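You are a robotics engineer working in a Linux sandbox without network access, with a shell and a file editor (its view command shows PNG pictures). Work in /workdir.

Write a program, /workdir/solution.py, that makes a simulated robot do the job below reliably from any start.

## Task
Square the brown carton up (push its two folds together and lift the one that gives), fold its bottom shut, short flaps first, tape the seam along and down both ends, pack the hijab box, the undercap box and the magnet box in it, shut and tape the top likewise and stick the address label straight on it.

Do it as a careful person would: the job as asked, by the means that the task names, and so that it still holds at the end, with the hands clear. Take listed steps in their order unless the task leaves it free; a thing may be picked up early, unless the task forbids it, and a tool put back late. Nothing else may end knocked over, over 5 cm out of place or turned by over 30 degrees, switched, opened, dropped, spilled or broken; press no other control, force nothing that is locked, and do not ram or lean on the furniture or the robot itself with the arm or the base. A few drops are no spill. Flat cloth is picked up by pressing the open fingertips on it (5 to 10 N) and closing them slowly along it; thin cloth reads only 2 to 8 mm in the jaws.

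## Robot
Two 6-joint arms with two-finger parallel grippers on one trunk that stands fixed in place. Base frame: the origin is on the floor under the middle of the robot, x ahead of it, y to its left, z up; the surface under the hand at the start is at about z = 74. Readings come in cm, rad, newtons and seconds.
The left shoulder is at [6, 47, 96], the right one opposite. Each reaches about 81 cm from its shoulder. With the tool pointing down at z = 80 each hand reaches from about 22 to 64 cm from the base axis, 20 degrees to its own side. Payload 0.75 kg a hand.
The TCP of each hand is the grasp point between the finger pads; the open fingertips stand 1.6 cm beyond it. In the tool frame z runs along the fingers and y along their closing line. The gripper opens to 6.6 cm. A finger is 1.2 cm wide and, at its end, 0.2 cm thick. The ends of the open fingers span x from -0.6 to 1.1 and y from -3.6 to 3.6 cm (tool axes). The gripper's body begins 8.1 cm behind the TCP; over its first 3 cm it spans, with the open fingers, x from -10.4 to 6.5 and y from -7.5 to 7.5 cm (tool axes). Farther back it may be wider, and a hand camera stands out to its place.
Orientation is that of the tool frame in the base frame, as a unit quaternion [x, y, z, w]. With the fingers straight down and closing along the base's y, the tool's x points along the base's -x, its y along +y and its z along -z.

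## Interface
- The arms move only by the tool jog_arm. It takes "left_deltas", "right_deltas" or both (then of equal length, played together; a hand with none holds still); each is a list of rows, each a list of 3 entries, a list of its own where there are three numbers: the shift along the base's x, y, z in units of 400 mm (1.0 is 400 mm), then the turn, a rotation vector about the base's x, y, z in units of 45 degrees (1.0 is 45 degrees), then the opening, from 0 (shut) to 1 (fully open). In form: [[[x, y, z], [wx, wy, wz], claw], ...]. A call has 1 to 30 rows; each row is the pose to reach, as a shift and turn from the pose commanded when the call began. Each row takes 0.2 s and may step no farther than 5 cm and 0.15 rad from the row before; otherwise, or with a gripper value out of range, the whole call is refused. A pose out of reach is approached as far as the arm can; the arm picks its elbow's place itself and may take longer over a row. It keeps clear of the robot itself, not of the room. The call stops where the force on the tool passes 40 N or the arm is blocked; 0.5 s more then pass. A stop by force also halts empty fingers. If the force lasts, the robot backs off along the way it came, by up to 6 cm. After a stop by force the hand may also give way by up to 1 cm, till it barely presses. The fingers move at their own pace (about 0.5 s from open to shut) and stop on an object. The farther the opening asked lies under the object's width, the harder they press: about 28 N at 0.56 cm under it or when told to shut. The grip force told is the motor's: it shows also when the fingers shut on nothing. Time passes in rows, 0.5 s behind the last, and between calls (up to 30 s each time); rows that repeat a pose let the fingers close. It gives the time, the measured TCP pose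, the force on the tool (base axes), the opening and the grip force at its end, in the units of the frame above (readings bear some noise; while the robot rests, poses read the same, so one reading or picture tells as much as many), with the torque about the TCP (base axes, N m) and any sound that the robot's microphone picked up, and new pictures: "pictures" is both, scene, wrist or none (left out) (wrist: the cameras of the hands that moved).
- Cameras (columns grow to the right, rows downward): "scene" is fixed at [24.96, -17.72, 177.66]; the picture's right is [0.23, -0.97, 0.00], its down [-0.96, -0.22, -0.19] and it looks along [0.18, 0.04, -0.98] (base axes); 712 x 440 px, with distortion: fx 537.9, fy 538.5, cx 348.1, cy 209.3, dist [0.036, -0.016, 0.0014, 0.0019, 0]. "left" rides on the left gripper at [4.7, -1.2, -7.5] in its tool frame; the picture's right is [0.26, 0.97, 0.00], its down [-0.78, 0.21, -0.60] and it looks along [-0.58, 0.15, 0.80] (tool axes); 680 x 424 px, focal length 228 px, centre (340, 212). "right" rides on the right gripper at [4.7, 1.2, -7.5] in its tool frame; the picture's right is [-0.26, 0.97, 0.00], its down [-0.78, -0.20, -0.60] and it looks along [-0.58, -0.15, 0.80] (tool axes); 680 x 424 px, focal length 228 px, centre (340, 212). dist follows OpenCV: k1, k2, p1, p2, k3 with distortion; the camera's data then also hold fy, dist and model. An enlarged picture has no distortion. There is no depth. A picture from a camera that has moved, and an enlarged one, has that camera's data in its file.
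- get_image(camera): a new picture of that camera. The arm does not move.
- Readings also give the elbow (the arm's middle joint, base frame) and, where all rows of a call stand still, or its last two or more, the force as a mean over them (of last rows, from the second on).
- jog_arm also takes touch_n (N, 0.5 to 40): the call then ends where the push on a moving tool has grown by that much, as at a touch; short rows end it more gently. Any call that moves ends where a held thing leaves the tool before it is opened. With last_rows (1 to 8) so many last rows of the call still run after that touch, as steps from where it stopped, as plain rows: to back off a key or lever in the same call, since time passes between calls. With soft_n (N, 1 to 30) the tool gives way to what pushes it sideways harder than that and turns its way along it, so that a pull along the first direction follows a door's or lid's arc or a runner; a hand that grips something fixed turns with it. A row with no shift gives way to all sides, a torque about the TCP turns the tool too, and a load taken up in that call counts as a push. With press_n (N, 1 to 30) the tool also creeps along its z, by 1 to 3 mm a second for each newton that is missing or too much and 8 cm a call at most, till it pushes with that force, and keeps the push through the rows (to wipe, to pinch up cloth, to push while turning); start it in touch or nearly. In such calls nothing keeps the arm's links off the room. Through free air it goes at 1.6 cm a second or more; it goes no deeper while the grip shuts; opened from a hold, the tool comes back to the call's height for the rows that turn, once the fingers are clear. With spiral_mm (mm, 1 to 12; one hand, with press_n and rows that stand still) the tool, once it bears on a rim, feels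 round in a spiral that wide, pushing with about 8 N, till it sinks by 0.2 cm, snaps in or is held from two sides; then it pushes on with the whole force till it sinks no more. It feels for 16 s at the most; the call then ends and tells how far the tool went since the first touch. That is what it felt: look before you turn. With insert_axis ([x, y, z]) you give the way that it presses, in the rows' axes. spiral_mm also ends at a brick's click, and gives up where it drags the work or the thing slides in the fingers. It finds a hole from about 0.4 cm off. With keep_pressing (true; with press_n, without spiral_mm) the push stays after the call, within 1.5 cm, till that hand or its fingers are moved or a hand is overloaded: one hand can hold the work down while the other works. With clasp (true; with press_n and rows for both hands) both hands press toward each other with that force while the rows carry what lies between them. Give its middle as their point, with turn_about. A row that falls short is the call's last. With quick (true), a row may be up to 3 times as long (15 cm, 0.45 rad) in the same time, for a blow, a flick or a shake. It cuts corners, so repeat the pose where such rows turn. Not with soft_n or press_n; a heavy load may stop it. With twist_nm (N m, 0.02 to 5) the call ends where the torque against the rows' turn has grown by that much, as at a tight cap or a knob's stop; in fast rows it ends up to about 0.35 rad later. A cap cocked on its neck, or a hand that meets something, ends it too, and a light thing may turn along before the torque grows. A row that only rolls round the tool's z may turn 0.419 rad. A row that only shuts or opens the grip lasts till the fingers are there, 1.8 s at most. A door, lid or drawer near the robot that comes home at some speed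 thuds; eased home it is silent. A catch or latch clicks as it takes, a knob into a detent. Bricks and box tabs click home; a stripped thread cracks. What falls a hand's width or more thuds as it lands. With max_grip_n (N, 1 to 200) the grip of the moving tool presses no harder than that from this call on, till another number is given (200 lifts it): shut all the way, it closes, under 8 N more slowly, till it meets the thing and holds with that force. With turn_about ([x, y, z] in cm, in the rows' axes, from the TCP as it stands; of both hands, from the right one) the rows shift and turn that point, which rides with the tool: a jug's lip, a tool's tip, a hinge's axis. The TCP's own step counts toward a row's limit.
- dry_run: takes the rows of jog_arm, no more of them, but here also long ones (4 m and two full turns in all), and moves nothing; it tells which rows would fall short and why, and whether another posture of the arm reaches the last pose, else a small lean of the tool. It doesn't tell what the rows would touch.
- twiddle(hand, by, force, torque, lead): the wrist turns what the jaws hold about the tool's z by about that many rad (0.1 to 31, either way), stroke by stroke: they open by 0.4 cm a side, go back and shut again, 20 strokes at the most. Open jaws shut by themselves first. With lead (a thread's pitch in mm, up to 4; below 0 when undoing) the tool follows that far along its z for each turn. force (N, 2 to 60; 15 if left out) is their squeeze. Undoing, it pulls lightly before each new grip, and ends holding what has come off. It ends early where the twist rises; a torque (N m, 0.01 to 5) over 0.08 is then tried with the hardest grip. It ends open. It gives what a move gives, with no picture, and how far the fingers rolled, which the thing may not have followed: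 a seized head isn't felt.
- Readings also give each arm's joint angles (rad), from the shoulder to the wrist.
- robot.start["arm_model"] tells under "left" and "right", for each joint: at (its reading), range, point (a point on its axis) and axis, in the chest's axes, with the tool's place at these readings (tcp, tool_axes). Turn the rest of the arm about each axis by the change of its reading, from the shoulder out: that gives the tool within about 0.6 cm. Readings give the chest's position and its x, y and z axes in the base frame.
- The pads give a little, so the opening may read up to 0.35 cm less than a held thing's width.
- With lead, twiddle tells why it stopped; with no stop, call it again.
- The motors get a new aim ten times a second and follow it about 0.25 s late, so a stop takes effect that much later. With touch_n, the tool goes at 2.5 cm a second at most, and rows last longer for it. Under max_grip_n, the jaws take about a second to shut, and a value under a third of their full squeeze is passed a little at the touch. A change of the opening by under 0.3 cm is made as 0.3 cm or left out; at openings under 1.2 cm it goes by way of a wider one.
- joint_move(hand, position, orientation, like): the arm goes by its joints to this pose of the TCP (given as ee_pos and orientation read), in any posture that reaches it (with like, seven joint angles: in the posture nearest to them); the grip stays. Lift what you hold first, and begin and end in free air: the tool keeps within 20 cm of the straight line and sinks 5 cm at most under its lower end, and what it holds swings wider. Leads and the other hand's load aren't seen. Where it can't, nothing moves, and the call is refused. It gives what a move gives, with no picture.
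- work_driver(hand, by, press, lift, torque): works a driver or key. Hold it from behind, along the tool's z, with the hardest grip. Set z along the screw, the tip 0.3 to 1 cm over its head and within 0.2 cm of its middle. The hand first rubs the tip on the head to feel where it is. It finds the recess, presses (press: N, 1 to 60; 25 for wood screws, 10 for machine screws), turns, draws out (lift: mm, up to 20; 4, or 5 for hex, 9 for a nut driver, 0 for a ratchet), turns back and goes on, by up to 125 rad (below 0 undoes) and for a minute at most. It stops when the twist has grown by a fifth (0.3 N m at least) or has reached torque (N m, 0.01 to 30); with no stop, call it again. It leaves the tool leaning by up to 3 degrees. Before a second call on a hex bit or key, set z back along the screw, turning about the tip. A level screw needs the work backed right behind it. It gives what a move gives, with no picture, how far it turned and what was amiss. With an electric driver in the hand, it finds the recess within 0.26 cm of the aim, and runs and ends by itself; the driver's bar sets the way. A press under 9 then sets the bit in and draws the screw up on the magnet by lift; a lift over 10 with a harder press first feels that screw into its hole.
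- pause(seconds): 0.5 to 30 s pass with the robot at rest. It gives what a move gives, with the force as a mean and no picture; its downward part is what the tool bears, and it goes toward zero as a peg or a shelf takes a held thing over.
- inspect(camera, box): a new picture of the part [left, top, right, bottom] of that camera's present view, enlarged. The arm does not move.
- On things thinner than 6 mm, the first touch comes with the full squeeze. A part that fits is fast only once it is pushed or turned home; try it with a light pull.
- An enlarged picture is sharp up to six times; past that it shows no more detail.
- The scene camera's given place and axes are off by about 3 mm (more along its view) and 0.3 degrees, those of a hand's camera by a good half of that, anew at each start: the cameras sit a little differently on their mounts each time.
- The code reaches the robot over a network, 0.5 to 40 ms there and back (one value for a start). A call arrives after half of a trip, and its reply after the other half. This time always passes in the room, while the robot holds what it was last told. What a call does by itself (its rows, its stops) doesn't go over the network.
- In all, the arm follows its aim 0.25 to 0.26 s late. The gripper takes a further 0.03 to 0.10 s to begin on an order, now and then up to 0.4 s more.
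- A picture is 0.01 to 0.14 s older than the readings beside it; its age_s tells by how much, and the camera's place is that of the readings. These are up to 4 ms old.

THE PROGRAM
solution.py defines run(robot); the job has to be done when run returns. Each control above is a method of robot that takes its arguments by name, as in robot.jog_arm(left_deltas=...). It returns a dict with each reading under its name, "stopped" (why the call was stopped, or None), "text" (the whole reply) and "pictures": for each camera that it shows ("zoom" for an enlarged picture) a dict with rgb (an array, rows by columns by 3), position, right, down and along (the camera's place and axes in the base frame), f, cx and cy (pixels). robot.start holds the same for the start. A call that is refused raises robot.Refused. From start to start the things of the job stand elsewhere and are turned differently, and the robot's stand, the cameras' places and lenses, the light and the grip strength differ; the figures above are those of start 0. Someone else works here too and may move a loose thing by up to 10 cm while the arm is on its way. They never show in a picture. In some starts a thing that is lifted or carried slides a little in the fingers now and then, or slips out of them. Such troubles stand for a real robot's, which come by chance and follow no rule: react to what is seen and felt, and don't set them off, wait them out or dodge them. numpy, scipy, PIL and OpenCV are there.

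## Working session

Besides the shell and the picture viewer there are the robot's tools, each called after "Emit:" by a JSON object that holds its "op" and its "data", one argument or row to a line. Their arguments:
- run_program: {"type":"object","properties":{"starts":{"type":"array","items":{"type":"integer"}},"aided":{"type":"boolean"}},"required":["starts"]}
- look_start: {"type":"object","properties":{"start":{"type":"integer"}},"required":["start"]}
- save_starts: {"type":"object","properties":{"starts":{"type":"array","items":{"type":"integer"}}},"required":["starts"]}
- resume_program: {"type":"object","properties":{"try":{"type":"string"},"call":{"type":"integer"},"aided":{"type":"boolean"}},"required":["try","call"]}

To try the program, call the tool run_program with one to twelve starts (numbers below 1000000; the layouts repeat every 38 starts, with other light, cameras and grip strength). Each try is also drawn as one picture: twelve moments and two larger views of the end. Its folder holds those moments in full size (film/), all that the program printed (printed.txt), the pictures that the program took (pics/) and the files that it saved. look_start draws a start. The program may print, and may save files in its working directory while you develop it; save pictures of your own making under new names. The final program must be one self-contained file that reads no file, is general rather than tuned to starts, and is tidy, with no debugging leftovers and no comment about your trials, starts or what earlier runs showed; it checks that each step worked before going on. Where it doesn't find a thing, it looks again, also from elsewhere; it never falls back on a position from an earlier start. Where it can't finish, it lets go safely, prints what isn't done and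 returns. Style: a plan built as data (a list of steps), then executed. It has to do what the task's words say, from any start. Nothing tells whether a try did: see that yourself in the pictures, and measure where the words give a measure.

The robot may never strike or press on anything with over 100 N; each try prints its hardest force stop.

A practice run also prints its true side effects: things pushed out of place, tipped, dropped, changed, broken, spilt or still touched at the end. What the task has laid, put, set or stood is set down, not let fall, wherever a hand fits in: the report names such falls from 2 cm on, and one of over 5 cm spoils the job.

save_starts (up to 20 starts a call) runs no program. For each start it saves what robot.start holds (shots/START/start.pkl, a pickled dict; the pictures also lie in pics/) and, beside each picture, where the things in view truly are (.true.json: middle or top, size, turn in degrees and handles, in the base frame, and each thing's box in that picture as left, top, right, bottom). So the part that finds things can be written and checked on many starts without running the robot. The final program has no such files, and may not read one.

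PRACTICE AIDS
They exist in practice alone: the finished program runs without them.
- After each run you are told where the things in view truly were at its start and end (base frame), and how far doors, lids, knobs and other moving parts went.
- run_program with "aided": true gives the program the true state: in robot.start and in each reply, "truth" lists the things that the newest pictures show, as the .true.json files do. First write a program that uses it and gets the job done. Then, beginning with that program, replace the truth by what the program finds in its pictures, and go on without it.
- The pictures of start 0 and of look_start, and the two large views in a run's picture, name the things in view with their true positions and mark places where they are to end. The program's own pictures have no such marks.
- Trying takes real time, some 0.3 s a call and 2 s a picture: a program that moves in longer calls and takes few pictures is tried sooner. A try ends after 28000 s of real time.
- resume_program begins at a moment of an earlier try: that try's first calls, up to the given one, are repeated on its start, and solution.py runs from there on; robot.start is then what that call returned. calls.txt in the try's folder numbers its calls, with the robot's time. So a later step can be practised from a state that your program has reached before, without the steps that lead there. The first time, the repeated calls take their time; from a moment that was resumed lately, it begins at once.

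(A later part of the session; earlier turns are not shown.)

```bash
cd /workdir && cat src/30_sight.py src/35_things.py
```

```text
# --------------------------------------------------------------------------------------------
# Pictures
# --------------------------------------------------------------------------------------------

# A tint is (log red/green, log blue/green). Pictures are balanced to give wood and card this one.
WOOD_TINT = vec(0.20, -0.29)

# Hue is the bearing of the tint, depth its length, and light the log brightness over the wood's.
# Pale colours burn out to white in a bright picture.
Colour = namedtuple('Colour', 'hue spread depth light pale', defaults=(False,))
WOOD = Colour(-55, 20, (0.17, 0.75), (-1.0, 0.5))
BARE_TABLE = Colour(-55, 17, (0.17, 0.56), (-0.75, 0.45))
PINK = Colour(0, 27, (0.11, 0.70), (-1.2, 1.0), pale=True)
GREEN = Colour(-118, 35, (0.09, 0.70), (-1.0, 0.8))
BLUE = Colour(122, 35, (0.15, 1.00), (-1.0, 0.8))
RED = Colour(-3, 22, (0.33, 2.50), (-0.9, 0.8))
AMBER = Colour(-58, 16, (0.56, 3.00), (-1.6, 0.5))
GREY = Colour(0, 360, (-1.0, 0.19), (-3.0, 0.3))
WHITE = Colour(0, 360, (-1.0, 0.16), (0.27, 2.0))

EDGE_BINS = 16


def between(values, low, high, soft):
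    """1 well inside the range, 0 well outside it, and a ramp of that width at its ends."""
    return np.clip(np.minimum(values - low, high - values) / soft + 0.5, 0, 1)


class View:
    """A picture together with its camera, whose given place is corrected by a shift and a twist."""

    def __init__(self, picture, shift=ZERO, twist=ZERO, balance=None):
        self.eye = vec(*picture['position']) + shift
        self.axes = np.array([picture[axis] for axis in ('right', 'down', 'along')]) @ matrix(twist).T
        self.focal = vec(picture['f'], picture.get('fy') or picture['f'])
        self.centre = vec(picture['cx'], picture['cy'])
        self.lens = picture.get('dist')
        self.rgb = np.asarray(picture['rgb'])
        self.size = vec(*self.rgb.shape[1::-1])
        self.log = np.log(cv2.GaussianBlur(self.rgb.astype(np.float32), (0, 0), 0.8) + 4)
        tint = self.log[..., [0, 2]] - self.log[..., 1:2]
        light = self.log.mean(axis=2)
        self.balance = balance or self._wood(tint, light)
        tint = tint + (WOOD_TINT - self.balance[0]).astype(np.float32)
        self.hue = np.degrees(np.arctan2(tint[..., 1], tint[..., 0]))
        self.depth = np.hypot(tint[..., 0], tint[..., 1])
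        self.light = light - self.balance[1]

    @staticmethod
    def _wood(tint, light):
        wood = (np.abs(tint - WOOD_TINT).max(axis=2) < 0.17) & (light > 4.2)
        if wood.mean() < 0.03:
            return WOOD_TINT, 4.9
        return np.median(tint[wood], axis=0), float(np.median(light[wood]))

    def seen_from(self, origin, axes):
        """The same view in other axes, which have that origin on the table under the robot."""
        view = copy.copy(self)
        view.eye, view.axes = (self.eye - origin) @ axes + TABLE * Z, self.axes @ axes
        return view

    def project(self, points):
        seen = (np.asarray(points) - self.eye) @ self.axes.T
        depth = np.maximum(seen[..., 2], 1e-3)
        x, y = seen[..., 0] / depth, seen[..., 1] / depth
        if self.lens is not None:
            k1, k2, p1, p2, k3 = self.lens
            r2 = np.minimum(x * x + y * y, 1.5)
            gain = 1 + r2 * (k1 + r2 * (k2 + r2 * k3))
            x, y = (x * gain + 2 * p1 * x * y + p2 * (r2 + 2 * x * x),
                    y * gain + 2 * p2 * x * y + p1 * (r2 + 2 * y * y))
        return np.stack([x, y], axis=-1) * self.focal + self.centre

    def scale(self, point):
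        """Pixels to the cm at a point."""
        return self.focal[0] / max((point - self.eye) @ self.axes[2], 3.0)

    def inside(self, pixels):
        return ((pixels >= 0) & (pixels <= self.size - 1)).all(axis=-1)

    def sample(self, image, points, outside=0.0):
        pixels = self.project(points)
        values = ndimage.map_coordinates(image, [pixels[..., 1], pixels[..., 0]], order=1)
        return np.where(self.inside(pixels), values, outside)

    def likeness(self, colour):
        """How well each pixel has that colour, from 0 to 1."""
        like = (between(wrap(self.hue - colour.hue), -colour.spread, colour.spread, 10)
                * between(self.depth, *colour.depth, 0.05)
                * between(self.light, *colour.light, 0.12))
        if colour.pale:
            red, green, blue = np.moveaxis(np.exp(self.log) - 4, 2, 0)
            burnt = between(red, 247, 300, 6) * between(blue - green, -22, 30, 8)
            like = np.maximum(like, burnt)
        return like.astype(np.float32)

    def robot(self):
        """The dark grey pixels, which may be the robot hiding something."""
        return ((self.light < -0.4) & (self.depth < 0.2) | (self.light < -1.3)).astype(np.float32)

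    def share(self, colour, points):
        """The share of these points that show that colour, of those that can be seen.

        Also gives the share that can be seen.
        """
        seen = self.sample(self.robot(), points, outside=1.0) < 0.3
        like = self.sample(self.likeness(colour), points) > 0.5
        return (like & seen).sum() / max(seen.sum(), 1), seen.mean()


def grid(along, across, up, step=0.5):
    """Points that fill a level rectangle."""
    a, b = np.meshgrid(*(np.linspace(low, high, 1 + max(1, round((high - low) / step)))
                         for low, high in (along, across)), indexing='ij')
    return np.stack([a, b, np.full(a.shape, float(up))], axis=-1)


def plate(start, end, reach):
    """The four corners of a face that reaches out from the line between two points."""
    return np.array([start, end, np.add(end, reach), np.add(start, reach)], float)


def slab(along, across, up):
    return plate((along[0], across[0], up), (along[1], across[0], up), (across[1] - across[0]) * Y)


def sides(face, drop):
    return [plate(a, b, -drop * Z) for a, b in zip(face, np.roll(face, -1, axis=0))]


def cuboid(size, foot=0.0):
    length, width, height = size
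    top = slab((-length / 2, length / 2), (-width / 2, width / 2), foot + height)
    return [top] + sides(top, height)


def ring(centre, radius):
    return np.array([centre + radius * heading(angle) for angle in range(0, 360, 15)])


def hidden(points, eye, faces):
    """Which points lie behind one of the four-cornered faces."""
    rays = eye - points
    rays = rays / np.linalg.norm(rays, axis=-1, keepdims=True)
    behind = np.zeros(points.shape[:-1], bool)
    for face in faces:
        if len(face) == 4:
            a, b = face[1] - face[0], face[3] - face[0]
            a, b, across = np.linalg.inv(np.column_stack([a, b, unit(np.cross(a, b))]))
            way = (face[0] - points) @ across / (rays @ across + 1e-9)
            hit = points + way[..., None] * rays - face[0]
            behind |= (way > 0.5) & (np.abs(hit @ a - 0.5) < 0.5) & (np.abs(hit @ b - 0.5) < 0.5)
    return behind


def outline(faces, eye, count=320):
    """Points along the edges of the faces that the eye sees, and the edges' directions there."""
    edges = [(a, b) for face in faces for a, b in zip(face, np.roll(face, -1, axis=0))]
    edges = list({tuple(np.round(a + b, 1)): (a, b) for a, b in edges if norm(b - a) > 0}.values())
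    step = sum(norm(b - a) for a, b in edges) / count
    points, directions = [], []
    for a, b in edges:
        number = max(1, round(norm(b - a) / step))
        points += [a + (b - a) * (i + 0.5) / number for i in range(number)]
        directions += [unit(b - a)] * number
    points, directions = np.array(points), np.array(directions)
    seen = ~hidden(points, eye, faces)
    return points[seen], directions[seen]


class Edges:
    """The edges in a view, sorted by direction, for fitting shapes to them.

    With a colour, only the rim of what has that colour counts.
    """

    def __init__(self, view, colour=None):
        self.view = view
        image, level = (view.likeness(colour)[..., None], 0.05) if colour else (view.log, 0.012)
        gy, gx = (ndimage.gaussian_filter(image, (1, 1, 0), order=order)
                  for order in ((1, 0, 0), (0, 1, 0)))
        xx, xy, yy = (cv2.GaussianBlur((a * b).mean(axis=2), (0, 0), 1.0)
                      for a, b in ((gx, gx), (gx, gy), (gy, gy)))
        maps = []
        for index in range(EDGE_BINS):
            sin, cos = sin_cos(index * 180 / EDGE_BINS)
            along = np.maximum(cos * cos * xx + 2 * sin * cos * xy + sin * sin * yy, 0)
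            strength = np.maximum(np.sqrt(np.maximum(xx + yy - along, 0)) - 2 * np.sqrt(along), 0)
            maps.append(strength / (strength + level))
        self.maps = {0: np.array(maps)}

    def _widened(self, pixels):
        if pixels not in self.maps:
            kernel = np.ones((2 * pixels + 1,) * 2, np.uint8)
            self.maps[pixels] = np.array([
                cv2.GaussianBlur(cv2.dilate(image, kernel), (0, 0), pixels / 2)
                for image in self.maps[0]])
        return self.maps[pixels]

    def _strengths(self, points, directions, shifts, slack):
        way = self.view.project(points + 0.1 * directions) - self.view.project(points)
        bins = np.round(np.arctan2(way[:, 1], way[:, 0]) / np.pi * EDGE_BINS).astype(int)
        pixels = np.round(self.view.project(points + shifts[:, None])).astype(int)
        inside = self.view.inside(pixels)
        pixels[~inside] = 0
        return self._widened(slack)[bins % EDGE_BINS, pixels[..., 1], pixels[..., 0]] * inside

    def match(self, points, directions, shifts=ZERO[None], slack=0):
        """The mean edge strength along an outline, for each of its shifts."""
        return self._strengths(points, directions, shifts, slack).mean(axis=1)

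    def score(self, faces, place, slack=1):
        points, directions = outline(faces, place.local(self.view.eye))
        return float(self.match(place.world(points), directions @ place.axes.T, slack=slack)[0])

    def evidence(self, faces, place):
        """The length of the edges that a shape explains, less that of those it claims in vain."""
        points, directions = outline(faces, place.local(self.view.eye), 1200)
        points, scale = place.world(points), self.view.scale(place.at())
        found = self._strengths(points, directions @ place.axes.T, ZERO[None], round(0.15 * scale))[0]
        pixels = self.view.project(points)
        neighbours = spatial.cKDTree(pixels).query_ball_point(pixels, 0.5 * scale, return_length=True)
        return float(((found - 0.35) * self.view.inside(pixels) / neighbours).sum())

    def _search(self, faces, guess, reach, swing, step, keep):
        points, directions = outline(faces, guess.local(self.view.eye), 160 if keep > 1 else 400)
        turn_step = math.degrees(step / np.hypot(points[:, 0], points[:, 1]).max())
        offsets, turns = (np.arange(-round(span / each), round(span / each) + 1) * each
                          for span, each in ((reach, step), (swing, turn_step)))
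        shifts = np.array([(a, b, 0) for a in offsets for b in offsets])
        slack = int(0.55 * step * self.view.scale(guess.at()))
        places = [guess._replace(yaw=guess.yaw + angle) for angle in turns]
        scores = np.array([self.match(p.world(points), directions @ p.axes.T, shifts, slack)
                           for p in places]).reshape(len(turns), len(offsets), len(offsets))
        peaks = np.argwhere(scores == ndimage.maximum_filter(scores, 3))
        peaks = sorted(map(tuple, peaks), key=lambda peak: -scores[peak])[:keep]
        return [Place(guess.x + offsets[a], guess.y + offsets[b], places[t].yaw)
                for t, a, b in peaks], turn_step

    def fit(self, faces, guess, reach, swing):
        """The best place for a shape within reach of a guess, and how well it fits there."""
        first = max(0.4, reach / 22)
        places, first_turn = self._search(faces, guess, reach, swing, first, keep=6)
        found = []
        for place in places:
            step, turn_step = first, first_turn
            while step > 0.07:
                (place,), turn_step = self._search(faces, place, 1.2 * step,
                                                   1.2 * turn_step * (swing > 0), step / 2.5, 1)
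                step /= 2.5
            found.append((self.score(faces, place), place))
        score, place = max(found)
        return place, score


# --------------------------------------------------------------------------------------------
# The things of the job
# --------------------------------------------------------------------------------------------

Box = namedtuple('Box', 'name size colour')
HIJAB = Box('hijab box', (13.5, 5.5, 3.8), PINK)
UNDERCAP = Box('undercap box', (10.0, 5.0, 3.4), GREEN)
MAGNET = Box('magnet box', (6.5, 4.5, 2.6), BLUE)
BOXES = (HIJAB, UNDERCAP, MAGNET)

LABEL_SIZE = (11.4, 7.6)
FEEDER_HEIGHT = 7.5

# The carton's place is the middle of the wall that it lies on, or else of its footprint.
LENGTH, WIDTH, HEIGHT, FLAP = 22.0, 15.0, 10.1, 7.6
END, SIDE = 11.3, 7.7
TUBE = HEIGHT / 2 + FLAP
BANDS = ((-TUBE, -HEIGHT / 2), (-HEIGHT / 2, HEIGHT / 2), (HEIGHT / 2, TUBE))

# The height of the long flaps' hinges as the carton stands on its open top flaps or on its bottom.
BOTTOM_UP, UPRIGHT = 17.65, 10.45

# How far each upper flap is folded in from upright, and how far the walls are out of square.
Flaps = namedtuple('Flaps', 'near right far left shear', defaults=(0,))
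OPEN, SHORT_FOLDED = Flaps(0, 0, 0, 0), Flaps(0, 85, 0, 85)
AJAR, SHUT = Flaps(50, 85, 50, 85), Flaps(90, 90, 90, 90)

# The tape gun lies on its side, its length along u. Heights are from its middle plane.
GUN_MIDDLE = 2.9
GUN_ROLL = vec(3.9, 0.7, 0)
GUN_ROLLER = vec(14.2, -5.0, 0)


def flat_carton():
    folds = (-LENGTH / 2, WIDTH - LENGTH / 2, LENGTH / 2 + WIDTH)
    return [slab(along, across, 0.9 + 0.2 * (along[0] > 0))
            for along in zip(folds, folds[1:]) for across in BANDS]


def lying_carton(angle):
    """The carton on a long wall, with its short walls raised by that angle."""
    sin, cos = sin_cos(angle)
    side = (WIDTH + 0.2) * vec(cos, 0, sin)
    left, right = vec(0.1 - END, 0, 0.2), vec(END - 0.1, 0, 0.2)
    folds = (left, right, right + side, left + side, left)
    return [plate(a + low * Y, b + low * Y, (high - low) * Y)
            for a, b in zip(folds, folds[1:]) for low, high in BANDS]


def standing_carton(rim, flaps):
    sin, cos = sin_cos(flaps.shear)
    hinges = slab((-END, END), (-SIDE, SIDE), rim) @ np.array([X, vec(sin, cos, 0), Z])
    faces = sides(hinges, HEIGHT)
    if rim == BOTTOM_UP:
        faces += sides(hinges - HEIGHT * Z, FLAP)
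    if flaps == SHUT:
        return faces + [hinges]
    for a, b, angle, drop in zip(hinges, np.roll(hinges, -1, axis=0), flaps, (0, 0.35, 0, 0.35)):
        (sin, cos), slot = sin_cos(angle), 0.5 * unit(b - a)
        if not drop or min(flaps.near, flaps.far) < 80:
            reach = FLAP * (sin * np.cross(Z, unit(b - a)) + cos * Z)
            faces.append(plate(a + slot - drop * Z, b - slot - drop * Z, reach))
    return faces


def lying_gun():
    """The outline of the gun's red parts, the handle and the hub."""
    handle = slab((-15.3, -2.3), (-2.9, -0.7), GUN_MIDDLE + 0.9)
    return [handle, ring(GUN_ROLL + (GUN_MIDDLE + 2.6) * Z, 3.6)]


def label_face(up):
    length, width = LABEL_SIZE
    return [slab((-length / 2, length / 2), (-width / 2, width / 2), up)]


def blobs(view, colour, up, area, region=((20, 78), (-72, 55))):
    """The places of the largest patches of a colour at a height, of about that area or less."""
    points = grid(*region, TABLE + up)
    mask = ndimage.binary_closing(view.sample(view.likeness(colour), points) > 0.5, iterations=2)
    labels, count = ndimage.label(ndimage.binary_opening(mask, iterations=2))
    patches = [points[labels == index + 1][:, :2] for index in range(count)]
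    patches = [p for p in patches if 0.25 * area < len(p) / 4 < 3.2 * area]
    return [Place(*p.mean(axis=0), bearing(np.linalg.eigh(np.cov(p.T))[1][:, 1]))
            for p in sorted(patches, key=len, reverse=True)[:4]]


def box_top(box, foot=0.0):
    length, width, height = box.size
    return grid((0.4 - length / 2, length / 2 - 0.4), (0.4 - width / 2, width / 2 - 0.4),
                foot + height, 0.3)


def fit_box(view, box, guess, reach, swing, foot=0.0):
    """The place of a box near a guess and how sure that is, or None if it is not there."""
    place, score = Edges(view, box.colour).fit(cuboid(box.size, foot), guess, reach, swing)
    like, seen = view.share(box.colour, place.world(box_top(box, foot)))
    return (place, score * like) if like > 0.7 and seen > 0.25 and score > 0.25 else None


def spot_box(view, box):
    length, width, height = box.size
    fits = [fit_box(view, box, guess, 3, 90)
            for guess in blobs(view, box.colour, height, length * width, ((22, 70), (-45, 48)))]
    fits = [fit for fit in fits if fit]
    return max(fits, key=lambda fit: fit[1])[0] if fits else None


def fit_flat_carton(view, guess, reach, swing):
    place, score = Edges(view).fit(flat_carton(), guess, reach, swing)
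    return place if score > 0.38 else None


def fit_lying_carton(view, guess, reach, angles):
    """The place of the lying carton and the angle of its short walls, or None."""
    edges, angle, place = Edges(view), angles[len(angles) // 2], guess
    for _ in range(3):
        place, _ = edges.fit(lying_carton(angle), place, reach, 3 * reach)
        options = [(place.shifted(share * WIDTH * (sin_cos(angle)[1] - sin_cos(other)[1])), other)
                   for other in angles for share in (0, 0.5, 1)]
        place, angle = max(options, key=lambda option: edges.evidence(lying_carton(option[1]), option[0]))
        reach = 1
    return (place, angle) if edges.evidence(lying_carton(angle), place) > 18 else None


def fit_standing_carton(view, rim, guess, expected, reach):
    """The place of the standing carton and the angles of its flaps, or None."""
    edges = Edges(view)

    def merit(flaps, place):
        surprise = sum(min(abs(a - b) / 10, 4) for a, b in zip(flaps[:4], expected))
        return edges.evidence(standing_carton(rim, flaps), place) - surprise

    def fit(flaps, place, reach):
        place, _ = edges.fit(standing_carton(rim, flaps), place, reach, 3 * reach)
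        return merit(flaps, place), place, flaps

    loose = rim == BOTTOM_UP and expected.left < 45
    _, place, flaps = max(fit(expected._replace(shear=shear), guess, reach)
                          for shear in ((-24, -16, -8, 0, 8, 16, 24) if loose else (0,)))
    for name in () if expected == SHUT else ('near', 'far', 'right', 'left'):
        options = [flaps] + [flaps._replace(**{name: angle}) for angle in range(-90, 91, 6)]
        flaps = max(options, key=lambda option: merit(option, place))
    evidence, place, flaps = fit(flaps, place, 1)
    return (place, flaps) if evidence > 26 else None


def fit_gun(view, guess, reach, swing):
    place, score = Edges(view, RED).fit(lying_gun(), guess, reach, swing)
    return place if score > 0.38 else None


def spot_label(view):
    """The label on its dark feeder. u points from the label's free end into the feeder."""
    fits = []
    for guess in blobs(view, WHITE, FEEDER_HEIGHT, np.prod(LABEL_SIZE), ((42, 80), (-5, 45))):
        place, score = Edges(view, WHITE).fit(label_face(FEEDER_HEIGHT), guess, 3, 90)
        for end in place.both_ways():
            rim = np.vstack([grid((-2, 8), across, FEEDER_HEIGHT).reshape(-1, 3)
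                             for across in ((-5.6, -4.6), (4.6, 5.6))])
            dark = (view.sample(view.likeness(GREY), end.world(rim)) > 0.5).mean()
            if score > 0.5 and dark > 0.6 and abs(end.yaw) < 90:
                fits.append((score * dark, end))
    return max(fits)[1] if fits else None
```

```bash
cd /workdir && cat src/40_job.py
```

```text
# --------------------------------------------------------------------------------------------
# Looking around
# --------------------------------------------------------------------------------------------

WORK_AREA = grid((30, 62), (-58, 32), TABLE + 3, 4).reshape(-1, 3)


def shadow(hand, pose, eye, points):
    """The share of the points that an arm at this pose hides from the eye."""
    _, _, joints = chain(hand, postures(hand, pose)[0])
    parts = [(a + (b - a) * share, 5.5) for a, b in ((joints[1], joints[2]), (joints[2], joints[3]))
             for share in (0.25, 0.5, 0.75, 1)]
    parts += [(pose.p - back * pose.R[:, 2], radius) for back, radius in ((2, 5), (10, 10))]
    rays = (points - eye) / np.linalg.norm(points - eye, axis=1, keepdims=True)
    return np.any([np.linalg.norm(np.cross(rays, centre - eye), axis=1) < radius
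                   for centre, radius in parts], axis=0).mean()


def rest_pose(hand, eye, points):
    """A high pose near the shoulder from which the arm hides the least of the points."""
    def pose(swing):
        way = heading(MIRROR[hand] * swing)
        return tip_at(SHOULDER[hand] + 25 * way + 9 * Z, lean(way, 0))

    return pose(min((25, 10, -10, -35, -60, -85, 55, 85), key=lambda swing:
                    shadow(hand, pose(swing), eye, points) + abs(swing - 25) / 5000))


def camera_pose(hand, eye, target, top):
    """The pose that puts a hand's camera at eye, looking at target, its fingers toward top."""
    side = MIRROR[hand]
    right, along = unit((-0.26 * side, 0.97, 0)), unit((-0.58, -0.15 * side, 0.8))
    sight = unit(target - eye)
    across = unit(np.cross(top, sight))
    R = (np.column_stack([across, np.cross(sight, across), sight])
         @ np.array([right, np.cross(along, right), along]))
    R = matrix(rotvec(R))
    return Pose(eye - R @ (4.7, 1.2 * side, -7.5), R)


def fingertip_offset(view, pose):
    """How far the tip of the shut fingers is seen from where the readings put it, or None."""
    tip, (x, _, z) = pose.p + TIP * pose.R[:, 2], pose.R.T
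    sight = unit(tip - view.eye)
    ahead = unit(z - (z @ sight) * sight)
    aside = np.cross(sight, ahead)
    patch = grid((-4.5, 3), (-3.5, 3.5), 0, 0.05)
    grey = np.maximum(view.robot(), view.likeness(GREY))
    grey = view.sample(grey, tip + patch[..., :1] * ahead + patch[..., 1:2] * aside) > 0.5
    labels, _ = ndimage.label(ndimage.binary_opening(grey, np.ones((5, 5))))
    finger = patch[np.isin(labels, labels[0][labels[0] > 0])]
    if not len(finger) or finger[:, 0].max() > 2.5:
        return None
    end = finger[:, 0].max()
    last = finger[finger[:, 0] > end - 1.0]
    if np.ptp(last[:, 1]) > 2.6:
        return None
    return (end + 0.3 - 0.6 * abs(x @ ahead)) * ahead + last[:, 1].mean() * aside


class Job:
    """The robot, and what it knows about the things on the table."""

    def __init__(self, robot):
        self.robot, self.room = robot, Room()
        self.body = Body(robot, self.room)
        self.left, self.right = self.body.arms
        self.camera_error = (ZERO, ZERO)
        self.scene = View(robot.start['pictures']['scene'])
        self.carton = self.gun = self.label = self.rim = self.flaps = None
        self.squaring = self.standing = self.held = None
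        self.boxes = {}

    def look(self):
        self.scene = View(self.robot.get_image(camera='scene')['pictures']['scene'], *self.camera_error)
        return self.scene

    def zoom(self, point, radius):
        """An enlarged scene picture round a point."""
        size = self.scene.size
        half = np.minimum(radius * self.scene.scale(point) * size / size[1], size / 2)
        middle = np.clip(self.scene.project(point), half, size - half)
        box = np.r_[middle - half, middle + half].round().astype(int).tolist()
        picture = self.robot.inspect(camera='scene', box=box)['pictures']['zoom']
        return View(picture, *self.camera_error, self.scene.balance)

    def wrist_view(self, arm):
        picture = self.robot.get_image(camera=arm.hand)['pictures'][arm.hand]
        twist, eye = arm.pose.R @ arm.reported.R.T, vec(*picture['position'])
        return View(picture, arm.pose.p + twist @ (eye - arm.reported.p) - eye, rotvec(twist))

    def seen_hold(self, arm, hold, faces, colour, reach, swing):
        """The TCP's pose in the axes of a held thing that may have slid between the fingers, or None."""
        upended = turn(X, 90)
        view = self.wrist_view(arm).seen_from(arm.pose.p, arm.pose.R @ hold.R.T @ upended)
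        slid, score = Edges(view, colour).fit([(face - hold.p) @ upended for face in faces],
                                              Place(0, 0, 0), reach, swing)
        back = upended @ slid.axes.T @ upended.T
        return Pose(hold.p + upended @ slid.local(TABLE * Z), back @ hold.R) if score > 0.3 else None

    def stand_clear(self, points=WORK_AREA, arms=None):
        """Takes the arms out of the scene camera's sight of the points."""
        rests = {arm: rest_pose(arm.hand, self.scene.eye, points) for arm in arms or self.body.arms}
        rests = {arm: pose for arm, pose in rests.items() if norm(pose.p - arm.goal.p) > 0.5}
        if rests:
            self.body.travel([rests])

    def views(self, point, radius, wide=False):
        """Ever new views of a part of the table: from the scene camera, then from a hand."""
        self.stand_clear(point + grid((-radius, radius), (-radius, radius), 0, 3).reshape(-1, 3))
        if wide:
            yield self.look()
        else:
            yield self.zoom(point, 1.2 * radius)
        arm = self.left if point[1] > -3 else self.right
        for swing in (0, 50, -50):
            way = heading(bearing(point - SHOULDER[arm.hand]) + swing)
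            poses = [camera_pose(arm.hand, point - back * way + 27 * Z, point + 6 * way, Z)
                     for back in (6, 12, 18, 24)]
            poses = [pose._replace(grip=1) for pose in poses
                     if best_posture(arm.hand, [pose])[1] > 0
                     and self.room.clearance(outer_points(pose._replace(grip=1))) > 3]
            if poses and not len(arm.extent):
                self.body.reach(arm, poses[0])
                self.body.go(arm, Pose())
                yield self.wrist_view(arm)

    def find(self, name, finder, point, radius, wide=False):
        for view in self.views(point, radius, wide):
            found = finder(view)
            if found:
                return found
        raise Trouble(f'the {name} is not to be seen')


class Calibration:
    """A Kalman filter for the offsets of the arms' joints and the error of the scene camera."""

    JOINTS = {'left': slice(0, 6), 'right': slice(6, 12)}
    SHIFT, TWIST = slice(12, 15), slice(15, 18)

    def __init__(self):
        self.state = np.zeros(18)
        joints = np.radians([2, 1.5, 2, 4.5, 3, 2])
        self.spread = np.diag(np.r_[joints, joints, [0.35] * 3, [0.005] * 3] ** 2)
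        # With the fingers straight down, the readings place the tool well.
        for hand, out in itertools.product(self.JOINTS, (25, 50)):
            q = postures(hand, Pose(SHOULDER[hand] + vec(out, 0, -18), lean(X, 0)))[0]
            rows = np.zeros((3, 18))
            rows[:, self.JOINTS[hand]] = jacobian(hand, q)[:3]
            self.update(rows / 0.35, np.zeros(3))

    def rows(self, hand, q, eye):
        """How the fingertip's place in the picture depends on the state, in units of its noise."""
        pose = chain(hand, q)[0]
        sight = pose.p + TIP * pose.R[:, 2] - eye
        rows = np.zeros((3, 18))
        rows[:, self.JOINTS[hand]] = jacobian(hand, q, TIP * Z)[:3]
        rows[:, self.SHIFT], rows[:, self.TWIST] = -np.eye(3), np.cross(sight, np.eye(3)).T
        return (np.eye(3) - np.outer(unit(sight), unit(sight))) @ rows / 0.15

    def surprise(self, rows):
        return rows @ self.spread @ rows.T + np.eye(len(rows))

    def update(self, rows, error):
        """Takes in a measurement, unless it is too far from what was expected."""
        weight = np.linalg.inv(self.surprise(rows))
        if error @ weight @ error > 25:
            return False
        gain = self.spread @ rows.T @ weight
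        self.state, self.spread = self.state + gain @ error, self.spread - gain @ rows @ self.spread
        return True


def showing_poses(job, arm):
    """Poses that show the shut fingers to the scene camera against plain wood."""
    scene, wood, options = job.scene, job.scene.likeness(WOOD), []
    around = grid((-3, 3), (-3, 3), 0, 0.4).reshape(-1, 3)
    for x, y, up, swing, tilt in itertools.product((34, 41, 48), range(-35, 26, 6), (13, 24),
                                                   (-55, -25, 0, 25, 55), (45, 68)):
        tip = vec(x, y, TABLE + up)
        pose = tip_at(tip, lean(heading(bearing(tip - SHOULDER[arm.hand]) + swing), tilt), 0)
        q = postures(arm.hand, pose)[0]
        if (slack(arm.hand, pose) > 5 and abs(unit(tip - scene.eye) @ pose.R[:, 2]) < 0.5
                and q[WRIST_BEND] > 0.3 and best_posture(arm.hand, [pose])[1] > 0.1
                and outer_points(pose)[:, 0].max() < 56
                and scene.sample(wood, tip + around).min() > 0.5):
            options.append((pose, q))
    return options


def calibrate(job):
    """Shows the fingertips to the scene camera to learn how far the readings are off."""
    calibration = Calibration()
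    for arm in job.body.arms:
        job.stand_clear()
        options, sightings = showing_poses(job, arm), 0
        for _ in range(min(9, len(options))):
            gains = [np.linalg.det(calibration.surprise(calibration.rows(arm.hand, q, job.scene.eye)))
                     for _, q in options]
            pose, _ = options.pop(int(np.argmax(gains)))
            job.body.reach(arm, pose)
            job.body.go(arm, Pose())
            view = job.zoom(pose.p, 8)
            offset = fingertip_offset(view, arm.pose)
            if offset is not None:
                sightings += calibration.update(calibration.rows(arm.hand, arm.joints, view.eye),
                                                offset / 0.15)
            for each in job.body.arms:
                each.offsets = calibration.state[calibration.JOINTS[each.hand]]
            job.camera_error = calibration.state[calibration.SHIFT], calibration.state[calibration.TWIST]
            if sightings == 5:
                break
        if sightings < 2:
            raise Trouble(f'the scene camera does not show the {arm.hand} fingertips')


def find_flat_carton(job):
    job.carton = job.find('flat carton', lambda view: fit_flat_carton(view, Place(42, -14, -90), 16, 42),
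                          vec(43, -20, TABLE), 22, wide=True)
    job.room.blocks['carton'] = Block(job.carton.shifted(WIDTH / 2), LENGTH + WIDTH, 2 * TUBE, 1.3)


def note_box(job, box, place):
    job.boxes[box] = place
    job.room.blocks[box.name] = Block(place, *box.size)


def find_box(job, box):
    if box in job.boxes:
        point, radius = job.boxes[box].at(), 16
    else:
        point, radius = vec(45, 15, TABLE), 22
    note_box(job, box, job.find(box.name, lambda view: spot_box(view, box), point, radius, wide=True))


def find_boxes(job):
    for box in job.boxes:
        find_box(job, box)


def find_gun(job):
    guess = job.gun or Place(50, -50, 5)
    job.gun = job.find('tape gun', lambda view: fit_gun(view, guess, 16, 32), guess.at(), 18, wide=True)
    note_gun(job)


def note_gun(job):
    job.room.blocks['gun'] = Block(job.gun.shifted(6.5, -0.5), 19, 12.5, 5.8)
    job.room.blocks['gun handle'] = Block(job.gun.shifted(-8.8, -1.8), 13.5, 3.2, 4.2)


def find_label(job):
    point = job.label.at() if job.label else vec(60, 18, TABLE)
    job.label = job.find('address label', spot_label, point + FEEDER_HEIGHT * Z, 16, wide=True)
    job.room.blocks['feeder'] = Block(job.label.shifted(2.6), 12, 12, FEEDER_HEIGHT)
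    job.room.blocks['label'] = Block(job.label, *LABEL_SIZE, FEEDER_HEIGHT)


def chart_table(job):
    """Finds the table's near edge, and what else stands on it."""
    job.stand_clear()
    view, room = job.look(), job.room
    cells = room.cells()
    wood = view.sample(view.likeness(WOOD), cells) > 0.5
    lanes = wood[:, (cells[0, :, 1] > -50) & (cells[0, :, 1] < 25)]
    step = ndimage.correlate1d(lanes.mean(axis=1), [-1, -1, -1, 1, 1, 1])[:50]
    room.edge = float(cells[np.argmax(step), 0, 0])
    known = np.any([hidden(block.place.local(cells), block.place.local(view.eye),
                           cuboid((block.length + 2.5, block.width + 2.5, block.height + 0.5)))
                    for block in room.blocks.values()], axis=0)
    seen = (view.sample(view.robot(), cells, outside=1.0) < 0.3) & (cells[..., 0] > room.edge + 1)
    bare = view.sample(view.likeness(BARE_TABLE), cells) > 0.5
    clutter = ndimage.binary_closing(~bare, iterations=2) & seen & ~known
    clutter = ndimage.binary_opening(ndimage.binary_fill_holes(clutter), np.ones((3, 3)))
    clutter &= (cells[..., 1] > job.gun.y - 4) | (cells[..., 0] > job.gun.x + 20)
    free = ndimage.binary_closing(bare | known, iterations=1) & (cells[..., 0] > room.edge) & ~clutter
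    sheets = ndimage.binary_closing(view.sample(view.likeness(WHITE), cells) > 0.5, iterations=3)
    room.chart(clutter, ndimage.binary_opening(sheets & clutter, iterations=6), free)


def survey(job):
    job.stand_clear()
    job.look()
    calibrate(job)
    find_flat_carton(job)
    find_gun(job)
    find_label(job)
    for box in BOXES:
        find_box(job, box)
    chart_table(job)
    job.squaring = squaring_place(job)
```

```bash
cd /workdir && cat src/50_carton.py
```

```text
# --------------------------------------------------------------------------------------------
# Making up the carton
# --------------------------------------------------------------------------------------------

SQUARE_ANGLES = range(60, 121, 3)
MOVABLE = ['carton'] + [box.name for box in BOXES]
FOLD_GRIP = 0.6
OUTER_FINGER, INNER_FINGER = (vec(0, side * FOLD_GRIP * OPENING / 2, TIP) for side in (-1, 1))


def each_side(job, pose):
    """A waypoint for both hands: pose is given 1 for the left hand and -1 for the right."""
    return {job.left: pose(1), job.right: pose(-1)}


def lifted(waypoint, height):
    return {arm: moved(pose, height * Z) for arm, pose in waypoint.items()}


def note_carton(job, place, height):
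    job.carton = place
    half = SIDE - FLAP * sin_cos(min(job.flaps.near, job.flaps.far, 0))[0] if job.rim else TUBE
    job.room.blocks['carton'] = Block(place, 2 * END, 2 * half, height)


def find_lying_carton(job):
    place, angle = job.find('squared carton', lambda view: fit_lying_carton(
        view, job.carton, 8, SQUARE_ANGLES), job.carton.at(up=8), 19)
    note_carton(job, place.shifted(WIDTH / 2 * sin_cos(angle)[1]), WIDTH + 0.5)
    return angle


def find_carton(job, expected=None, reach=8):
    """Finds the standing carton and how its flaps stand."""
    flaps = expected or job.flaps
    place, job.flaps = job.find('carton', lambda view: fit_standing_carton(
        view, job.rim, job.carton, flaps, reach), job.carton.at(up=job.rim - 3), 18)
    note_carton(job, place, job.rim + FLAP * max(sin_cos(angle)[1] for angle in job.flaps[:4]))


def confirm_carton(job):
    """Makes sure that nobody has moved the squared carton while the hands were on their way."""
    faces = standing_carton(job.rim, job.flaps) if job.rim else lying_carton(90)
    edges = Edges(job.look())
    seen, score = edges.fit(faces, job.carton, 10, 20)
    here = edges.fit(faces, job.carton, 0.8, 2)[1]
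    log('   confirm', rnd(job.carton.local(seen.at())), round(seen.yaw - job.carton.yaw), round(score, 2), round(here, 2))
    if not seen.near(job.carton, 1.5, 4) and score > 1.2 * here:
        raise Trouble('the carton is no longer where it was')


def squaring_poses(job, place):
    """The left fingers as a stop at one fold, and the outer right finger behind the other."""
    lifter = lean(-place.u, 20, 90)
    behind = place.at(LENGTH / 2 + WIDTH + 1.2, -1)
    return {job.left: tip_at(place.at(-LENGTH / 2 - 1, -1), lean(place.u, 36, -90), 0),
            job.right: Pose(behind - lifter @ OUTER_FINGER, lifter, FOLD_GRIP)}


# Where both hands hold the carton's ends: how high and how far across, how far they are rolled
# about its length, and how far each is tilted about the line through its fingertips.
# The fingertips bear the carton's weight only at tilts up to about 15 degrees.
Hold = namedtuple('Hold', 'up across roll tilts')
LYING_HOLD, STOOD_UP_HOLD = Hold(10.2, -2, 0, (10, 10)), Hold(TUBE + 2, 2.5, 90, (8, -8))
FLIP_HOLD, FLIPPED_HOLD = Hold(11, 0, 188, (-11, -11)), Hold(6.85, 0, 8, (11, 11))
SHIFTING_HOLD = Hold(14.5, 0, 90, (10, -12))


def clasp(job, place, hold, gap=0.0, squeeze=0.0):
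    """Both hands with their fingertips on the carton's ends."""
    def pose(side):
        way = side * place.u
        R = turn(-place.u, hold.roll) @ lean(way, 90 - hold.tilts[side < 0])
        return tip_at(place.at(0, hold.across, hold.up) - (END + 0.05 + gap) * way, R, 0.6, squeeze * way)

    return each_side(job, pose)


def cradle(job, place, gap=0.0, squeeze=0.0):
    """Both hands with their open fingers astride two opposite corners of the upright carton."""
    def pose(side):
        way, corner = side * unit(place.u - place.n), place.at(-side * END, side * SIDE, 7)
        return tip_at(corner + (1.9 - gap) * way, lean(way, 50), 0.7, squeeze * way)

    return each_side(job, pose)


def flat_points(place):
    along = (-LENGTH / 2, LENGTH / 2 + WIDTH)
    return place.world(grid(along, (-TUBE, TUBE), 1, 1.5).reshape(-1, 3))


def hands_points(waypoints):
    return np.vstack([outer_points(pose) for waypoint in waypoints for pose in waypoint.values()])


def squaring_points(job, place):
    """The low points that the carton and the hands take up while it is squared and picked up."""
    hands = [squaring_poses(job, place)] + [clasp(job, place, LYING_HOLD, gap) for gap in (0, 2)]
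    leaning = np.vstack([grid((-LENGTH / 2 - up,) * 2, (-TUBE, TUBE), up, 1.5)[0] for up in range(9)])
    return np.vstack([flat_points(place), hands_points(hands), place.world(leaning)])


def squaring_place(job):
    places = [Place(max(40.0, job.room.edge + 9), y, -90) for y in range(-17, -5)]
    return max(places, key=lambda place: (
        min(2.0, job.room.clearance(squaring_points(job, place), MOVABLE)),
        -abs(place.y - min(job.carton.y, -13))))


def standing_places(job):
    """Places where both arms can work on the standing carton, the best first."""
    spots = [(max(x, job.room.edge + 7), y) for x, y in ((38, -4), (37, -6), (36, -8))]
    return sorted((Place(x, y, -42 - 0.3 * x) for x, y in spots), key=lambda place:
                  -min(1.5, job.room.clearance(standing_points(job, place), MOVABLE)))


def flipping_place(job):
    return Place(max(42.0, job.room.edge + 8), -10, -73)


def standing_points(job, place):
    """The low points that the standing carton takes up, and the hands that turn it over."""
    flipping = flipping_place(job)
    hands = [clasp(job, flipping, hold, gap) for hold in (FLIP_HOLD, FLIPPED_HOLD) for gap in (0, 2)]
    floor = grid((-END - 1.5, END + 1.5), (-SIDE - 1.5, SIDE + 1.5), 1, 1.5).reshape(-1, 3)
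    return np.vstack([place.world(floor), flipping.world(floor), hands_points(hands + [cradle(job, place, 2)])])


def sliding_poses(job, place, up=1.1, push=0):
    """Both hands with their fingertips on the flat carton, near its two ends."""
    return {job.left: tip_at(place.at(-6, 0, up), lean(place.u, 36, -90), 0, -push * Z),
            job.right: tip_at(place.at(17, 0, up), lean(-place.u, 15), 0, -push * Z)}


def next_slide(job, start, goal):
    """The hands' poses for a slide, and its end. The right hand alone brings it within reach."""
    def both_reach(place):
        pose = sliding_poses(job, place)[job.left]
        return slack('left', pose) > 6 and job.room.clearance(outer_points(pose), MOVABLE) > 1

    def right_only(place, up=1.1, push=0):
        return {job.right: sliding_poses(job, place.shifted(WIDTH / 2 - 17), up, push)[job.right]}

    if both_reach(start):
        return partial(sliding_poses, job), goal
    ways = [start.toward(goal, share)._replace(yaw=start.yaw) for share in np.linspace(0, 1, 9)]
    first = next((index for index, place in enumerate(ways) if both_reach(place)), 8)
    return right_only, ways[min(first + 1, 8)]


def slide_flat_carton(job):
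    """Slides the flat carton under the fingertips to where both hands can work on it."""
    body, goal = job.body, job.squaring
    for _ in range(6):
        find_flat_carton(job)
        start = job.carton
        if start.near(goal, 1.5, 5):
            return
        hands, end = next_slide(job, start, goal)
        body.travel([hands(start, 5), hands(end)])
        body.settle(*hands(start))
        seen = fit_flat_carton(job.look(), start, 2, 5)
        if seen and seen.near(start, 1, 3):
            body.move([hands(start), hands(start, push=6)], speed=1)
            body.move([hands(start.toward(end, share), push=6) for share in np.linspace(0.2, 1, 5)],
                      speed=1, spin=0.05)
            body.move([hands(end), hands(end, 8)], speed=2)
    raise Trouble('the flat carton does not slide into place')


def on_arc(hinge, u, angle, radius=WIDTH):
    sin, cos = sin_cos(angle)
    return hinge + radius * (cos * u + sin * Z)


def raise_fold(job, finger_height):
    """Pushes the two folds together and lifts the right one until the carton is square.

    Gives the hinge that the fold turns about, or None if the carton stayed flat.
    """
    body, left, right, u = job.body, job.left, job.right, job.carton.u
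    down = squaring_poses(job, job.carton)
    body.travel([lifted(down, 7), down])
    body.move([lifted(down, 1.5)])
    body.settle(left, right)
    seen = fit_flat_carton(job.look(), job.carton, 2, 5)
    if not seen or not seen.near(job.carton, 0.7, 2.5):
        body.move([lifted(down, 8)])
        return None
    right.point = OUTER_FINGER
    body.move([lifted(down, -0.6)], speed=0.6)
    body.move([{left: Pose(left.pose.p - 0.3 * Z), right: Pose(right.pose.p + finger_height * Z)}],
              speed=0.7)
    for _ in range(3):
        body.shift(right, -0.65 * u)
        body.level(right)
    body.shift(right, -1.8 * u, speed=0.7)
    hinge = right.place() - WIDTH * u - 0.52 * Z

    def arc(angle, inward, ahead=0.5):
        return right.at(on_arc(hinge, u, angle, WIDTH - inward) - ahead * u, down[right].R)

    body.go(right, arc(14, 1.8, 0), arc(14, 0, 4), speed=0.6)
    body.go(right, arc(25, 2.8), arc(40, 2.2), arc(55, 1.6), speed=1.2)
    seen = fit_lying_carton(job.zoom(job.carton.at(4, 0, 6), 22), job.carton, 2, range(2, 80, 4))
    if seen and seen[1] > 30:
        body.go(right, arc(65, 1.4), arc(75, 1.3), arc(86, 1.3), speed=1.2)
        return hinge
    body.go(right, arc(40, 1), arc(20, 0), arc(10, -1), arc(10, -3), speed=1.2)
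    body.move([lifted(down, 8)], speed=2)
    right.empty()
    return None


def bend_past_square(job, hinge):
    """Rolls the right hand out of the fold onto the top wall, and leans the carton over with it."""
    body, left, right, place = job.body, job.left, job.right, job.carton
    fold, stop, u = right.place(), left.goal.p, place.u
    angle = math.degrees(math.acos((fold - hinge) @ u / WIDTH))
    body.go(right, right.at(fold, turn(place.n, 6) @ lean(place.n, 0), push=-4 * u - 6 * Z), spin=0.06)
    right.point = INNER_FINGER
    hinge = fold - FOLD_GRIP * OPENING * u + 0.3 * Z - on_arc(ZERO, u, angle)

    def on_top(angle, down, ahead=0.0):
        return right.at(on_arc(hinge, u, angle), turn(place.n, -10) @ lean(place.n, 18),
                        push=-ahead * u - down * Z)

    body.go(right, on_top(angle, 12, 4), spin=0.06)
    body.go(left, Pose(stop - 2 * u + Z), Pose(stop - 14 * u + 14 * Z))
    body.go(right, on_top(92, 12, 4), on_top(102, 11, 2.5), on_top(112, 9.5, 1), on_top(123, 8),
            on_top(135, 7), speed=1.2)
    body.wait(30)
    body.go(right, on_top(122, 5), on_top(110, 3), on_top(98, 2), on_top(92, 0), speed=1.2)
    body.shift(right, 6 * Z, speed=2)
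    right.empty()


def square_up(job):
    for finger_height in (0.88, 0.8, 0.96, 0.88, 0.72, 1.04):
        slide_flat_carton(job)
        hinge = raise_fold(job, finger_height)
        if hinge is not None:
            break
    else:
        raise Trouble('the flat carton does not open')
    bend_past_square(job, hinge)
    note_carton(job, job.carton, WIDTH + 0.5)
    if abs(find_lying_carton(job) - 90) > 13:
        raise Trouble('the carton does not stay square')


def move_carton(job, stages, force):
    """Squeezes the carton between both hands and takes it through the stages.

    Each stage gives the hands' poses for a gap to the carton or a squeeze on it.
    """
    body, first, last = job.body, stages[0], stages[-1]
    approach, way = [lifted(first(4), 16), first(2)], first(0, 1)[job.left].push
    body.travel(approach + [stage() for stage in stages])
    confirm_carton(job)
    body.move(approach[1:])
    body.settle(job.left, job.right)
    body.move([first()], speed=1)
    squeeze = force
    for _ in range(4):
        body.move([first(0, squeeze)], speed=1)
        missing = force - (job.right.force() - job.left.force()) @ way / 2
        squeeze = float(np.clip(squeeze + 1.1 * missing, 0, force + 6))
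        if abs(missing) < 1:
            break
    else:
        body.move(approach[::-1], speed=2)
        raise Trouble('the hands do not get hold of the carton')
    body.move([stage(0, squeeze) for stage in stages[:-1]], speed=2)
    body.move([last(0, squeeze), last(), last(2)], speed=1)
    body.move([last(4), lifted(last(6), 16)], speed=3)


def carry_carton(job, stages, force):
    """Carries the carton by its ends through places, each with its hold."""
    move_carton(job, [partial(clasp, job, *stage) for stage in stages], force)


def raised(hold, height):
    return hold._replace(up=hold.up + height)


def stand_bottom_up(job):
    """Lifts the squared carton by its ends and stands it on its open top flaps."""
    job.rim = None
    find_lying_carton(job)
    start, goal = job.carton, job.standing
    over, high = goal._replace(yaw=start.yaw), raised(STOOD_UP_HOLD, 5.5)
    stages = [(start, LYING_HOLD), (start, LYING_HOLD._replace(up=high.up))]
    stages += [(over, Hold(high.up, 2.5 * roll / 45 - 2.5, roll, (10 - roll / 9,) * 2))
               for roll in range(0, 91, 10)]
    stages += [(over.toward(goal, share), high._replace(tilts=(8 * share, -8 * share)))
               for share in np.linspace(0.1, 1, 10)]
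    carry_carton(job, stages + [(goal, raised(STOOD_UP_HOLD, up)) for up in (2, -0.2)], 5)
    job.rim, job.flaps = BOTTOM_UP, OPEN
    note_carton(job, goal, 2 * TUBE)
    find_carton(job)


def shift_carton(job, goal, distance=2.0, angle=3.5):
    """Brings the standing carton to a place, unless it is near enough."""
    for _ in range(4):
        find_carton(job)
        if job.carton.near(goal, distance, angle):
            return
        way = [job.carton.toward(goal, share) for share in np.linspace(0, 1, 7)]
        if job.rim == UPRIGHT:
            move_carton(job, [partial(cradle, job, place) for place in way], 4)
        else:
            stages = [(place, raised(SHIFTING_HOLD, 1.5)) for place in way]
            carry_carton(job, [(way[0], SHIFTING_HOLD), *stages, (goal, SHIFTING_HOLD)], 5)
        note_carton(job, goal, job.room.blocks['carton'].height)
    raise Trouble('the carton does not come to its place')


def turn_over(job):
    """Lifts the carton by its ends and turns it from its top flaps onto its taped bottom."""
    job.rim, job.flaps, goal = BOTTOM_UP, SHUT, flipping_place(job)
    shift_carton(job, goal)
    start = job.carton
    stages = [(start.toward(goal, share), Hold(18.5, 0, 188 - 180 * share, (-11 * sin_cos(180 * share)[1],) * 2))
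              for share in np.linspace(0, 1, 19)]
    carry_carton(job, [(start, FLIP_HOLD)] + stages + [(goal, raised(FLIPPED_HOLD, up)) for up in (2, -0.4)], 7)
    job.rim, job.flaps = UPRIGHT, OPEN
    note_carton(job, goal, UPRIGHT + FLAP)
    find_carton(job)


def fold_short_flaps(job, angle=152):
    """Folds both short flaps in and pinches each against its wall, so that they stay down."""
    shift_carton(job, job.standing, 3, 6)
    body, place, hinge = job.body, job.carton, job.rim - 0.35

    def at(inward, up, push_in=0, push_down=0, grip=1.0):
        def pose(side):
            way = side * place.u
            return tip_at(place.at(0, 3, hinge + up) + (inward - END + 0.2) * way, lean(place.n, 20),
                          grip, push_in * way - push_down * Z)
        return each_side(job, pose)

    body.travel([at(-7, 10), at(1.4, -2.8)])
    confirm_carton(job)
    body.move([at(-7, 6)])
    body.settle(job.left, job.right)
    body.move([at(-4.5, 5.7), at(-3.4, 5.5, 2), at(-1, 4.5, 2, 2), at(1, 2.7, 1, 3),
               at(1.6, 0.5, 0, 3), at(1.4, -2.8, 0, 3)], speed=1.5)
    spans = {arm: min(OPENING, 0.55 + (TABLE + hinge + 0.4 - arm.place()[2])
                      * math.tan(math.radians(180 - angle))) for arm in body.arms}
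    body.move([{arm: at(span / 2 - 0.2, -2.8, 0, 2, 1 + (span / OPENING - 1) * share)[arm]
                for arm, span in spans.items()} for share in (0.3, 0.6, 1)], hold=4, may_stop=True)
    body.wait(10)
    body.move([at(1.2, -2.8)], hold=2, may_stop=True)
    body.move([at(1.2, 2), at(-5, 11)], speed=2)
    find_carton(job, SHORT_FOLDED)
    if min(job.flaps.left, job.flaps.right) < 60:
        raise Trouble('the short flaps do not stay down')


def on_long_flaps(job, angle, sense, gap=0.0):
    """The shut fingers of both hands at the long flaps, and the ways in which they push.

    sense is 1 to fold the flaps in and -1 to spread them.
    """
    place, (sin, cos) = job.carton, sin_cos(angle)

    def pose(side):
        inward = -side * place.n
        along, way = sin * inward + cos * Z, sense * (cos * inward - sin * Z)
        swing, tilt, offset = (-30, 55 - 9 * max(sin, 0), 1.5) if side > 0 else (115, 35, 0)
        tip = place.at(offset, 0, job.rim) - SIDE * inward + 5.6 * along - (gap + 0.15 + 0.45 * cos) * way
        return tip_at(tip, lean(heading(place.yaw + swing), tilt, -90 * side), 0, way)

    return each_side(job, pose)


def pushing(waypoint, forces):
    return {arm: pose._replace(push=forces.get(arm, 0) * pose.push) for arm, pose in waypoint.items()}


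def bend_long_flaps(job, first, last, rest):
    """Turns both long flaps at once, pushing as hard as it takes to keep up with them.

    The hands leave them at the angle rest. Tells whether the flaps gave way.
    """
    body, sense = job.body, np.sign(last - first)

    def beside(angle, gap=0.0):
        return pushing(on_long_flaps(job, angle, sense, gap), {})

    body.travel([lifted(beside(first, 3.5), 6), beside(first, 3.5), beside(first), beside(last)])
    confirm_carton(job)
    body.move([beside(first, 3.5)])
    body.settle(job.left, job.right)
    body.move([beside(first, 0.3)], speed=1.5)
    forces = dict.fromkeys(body.arms, 4.5)
    for angle in np.linspace(first + 12 * sense, last, math.ceil(abs(last - first) / 14)):
        waypoint = on_long_flaps(job, angle, sense)
        for _ in range(3):
            free = body.move([pushing(waypoint, forces)], speed=1.5, may_stop=True)
            lags = {arm: (pose.p - arm.pose.p) @ pose.push for arm, pose in waypoint.items()}
            for arm, pose in waypoint.items():
                more = np.clip(0.7 * lags[arm] / arm.give(pose.push), -2.5, 2.5)
                forces[arm] = float(np.clip(forces[arm] + more, 0, 10))
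            if max(lags.values()) < 0.7 or not free:
                break
        if sum(lags.values()) > 3 or not free:
            body.move([beside(first, 3.5), lifted(beside(first, 3.5), 6)], speed=1.5)
            return False
    body.wait(10)
    body.move([beside(angle) for angle in np.linspace(last, rest, 7)] + [lifted(beside(rest, 1), 6)],
              speed=1.5)
    return True


def fold_long_flaps(job):
    shift_carton(job, job.standing, 3, 5)
    folded = bend_long_flaps(job, min(job.flaps.near, job.flaps.far, 0), 90, 20)
    find_carton(job, AJAR if folded else None)
    if not folded or min(job.flaps.near, job.flaps.far) < 30:
        raise Trouble('the long flaps do not fold down')


def spread_long_flaps(job):
    """Bends the long flaps outward, so that the hand that packs fits between them."""
    shift_carton(job, job.standing)
    bend_long_flaps(job, 0, -76, -10)
    find_carton(job, Flaps(-SPREAD, 0, -SPREAD, 0))
    if max(job.flaps.near, job.flaps.far) > -20:
        raise Trouble('the long flaps do not stay spread')
```

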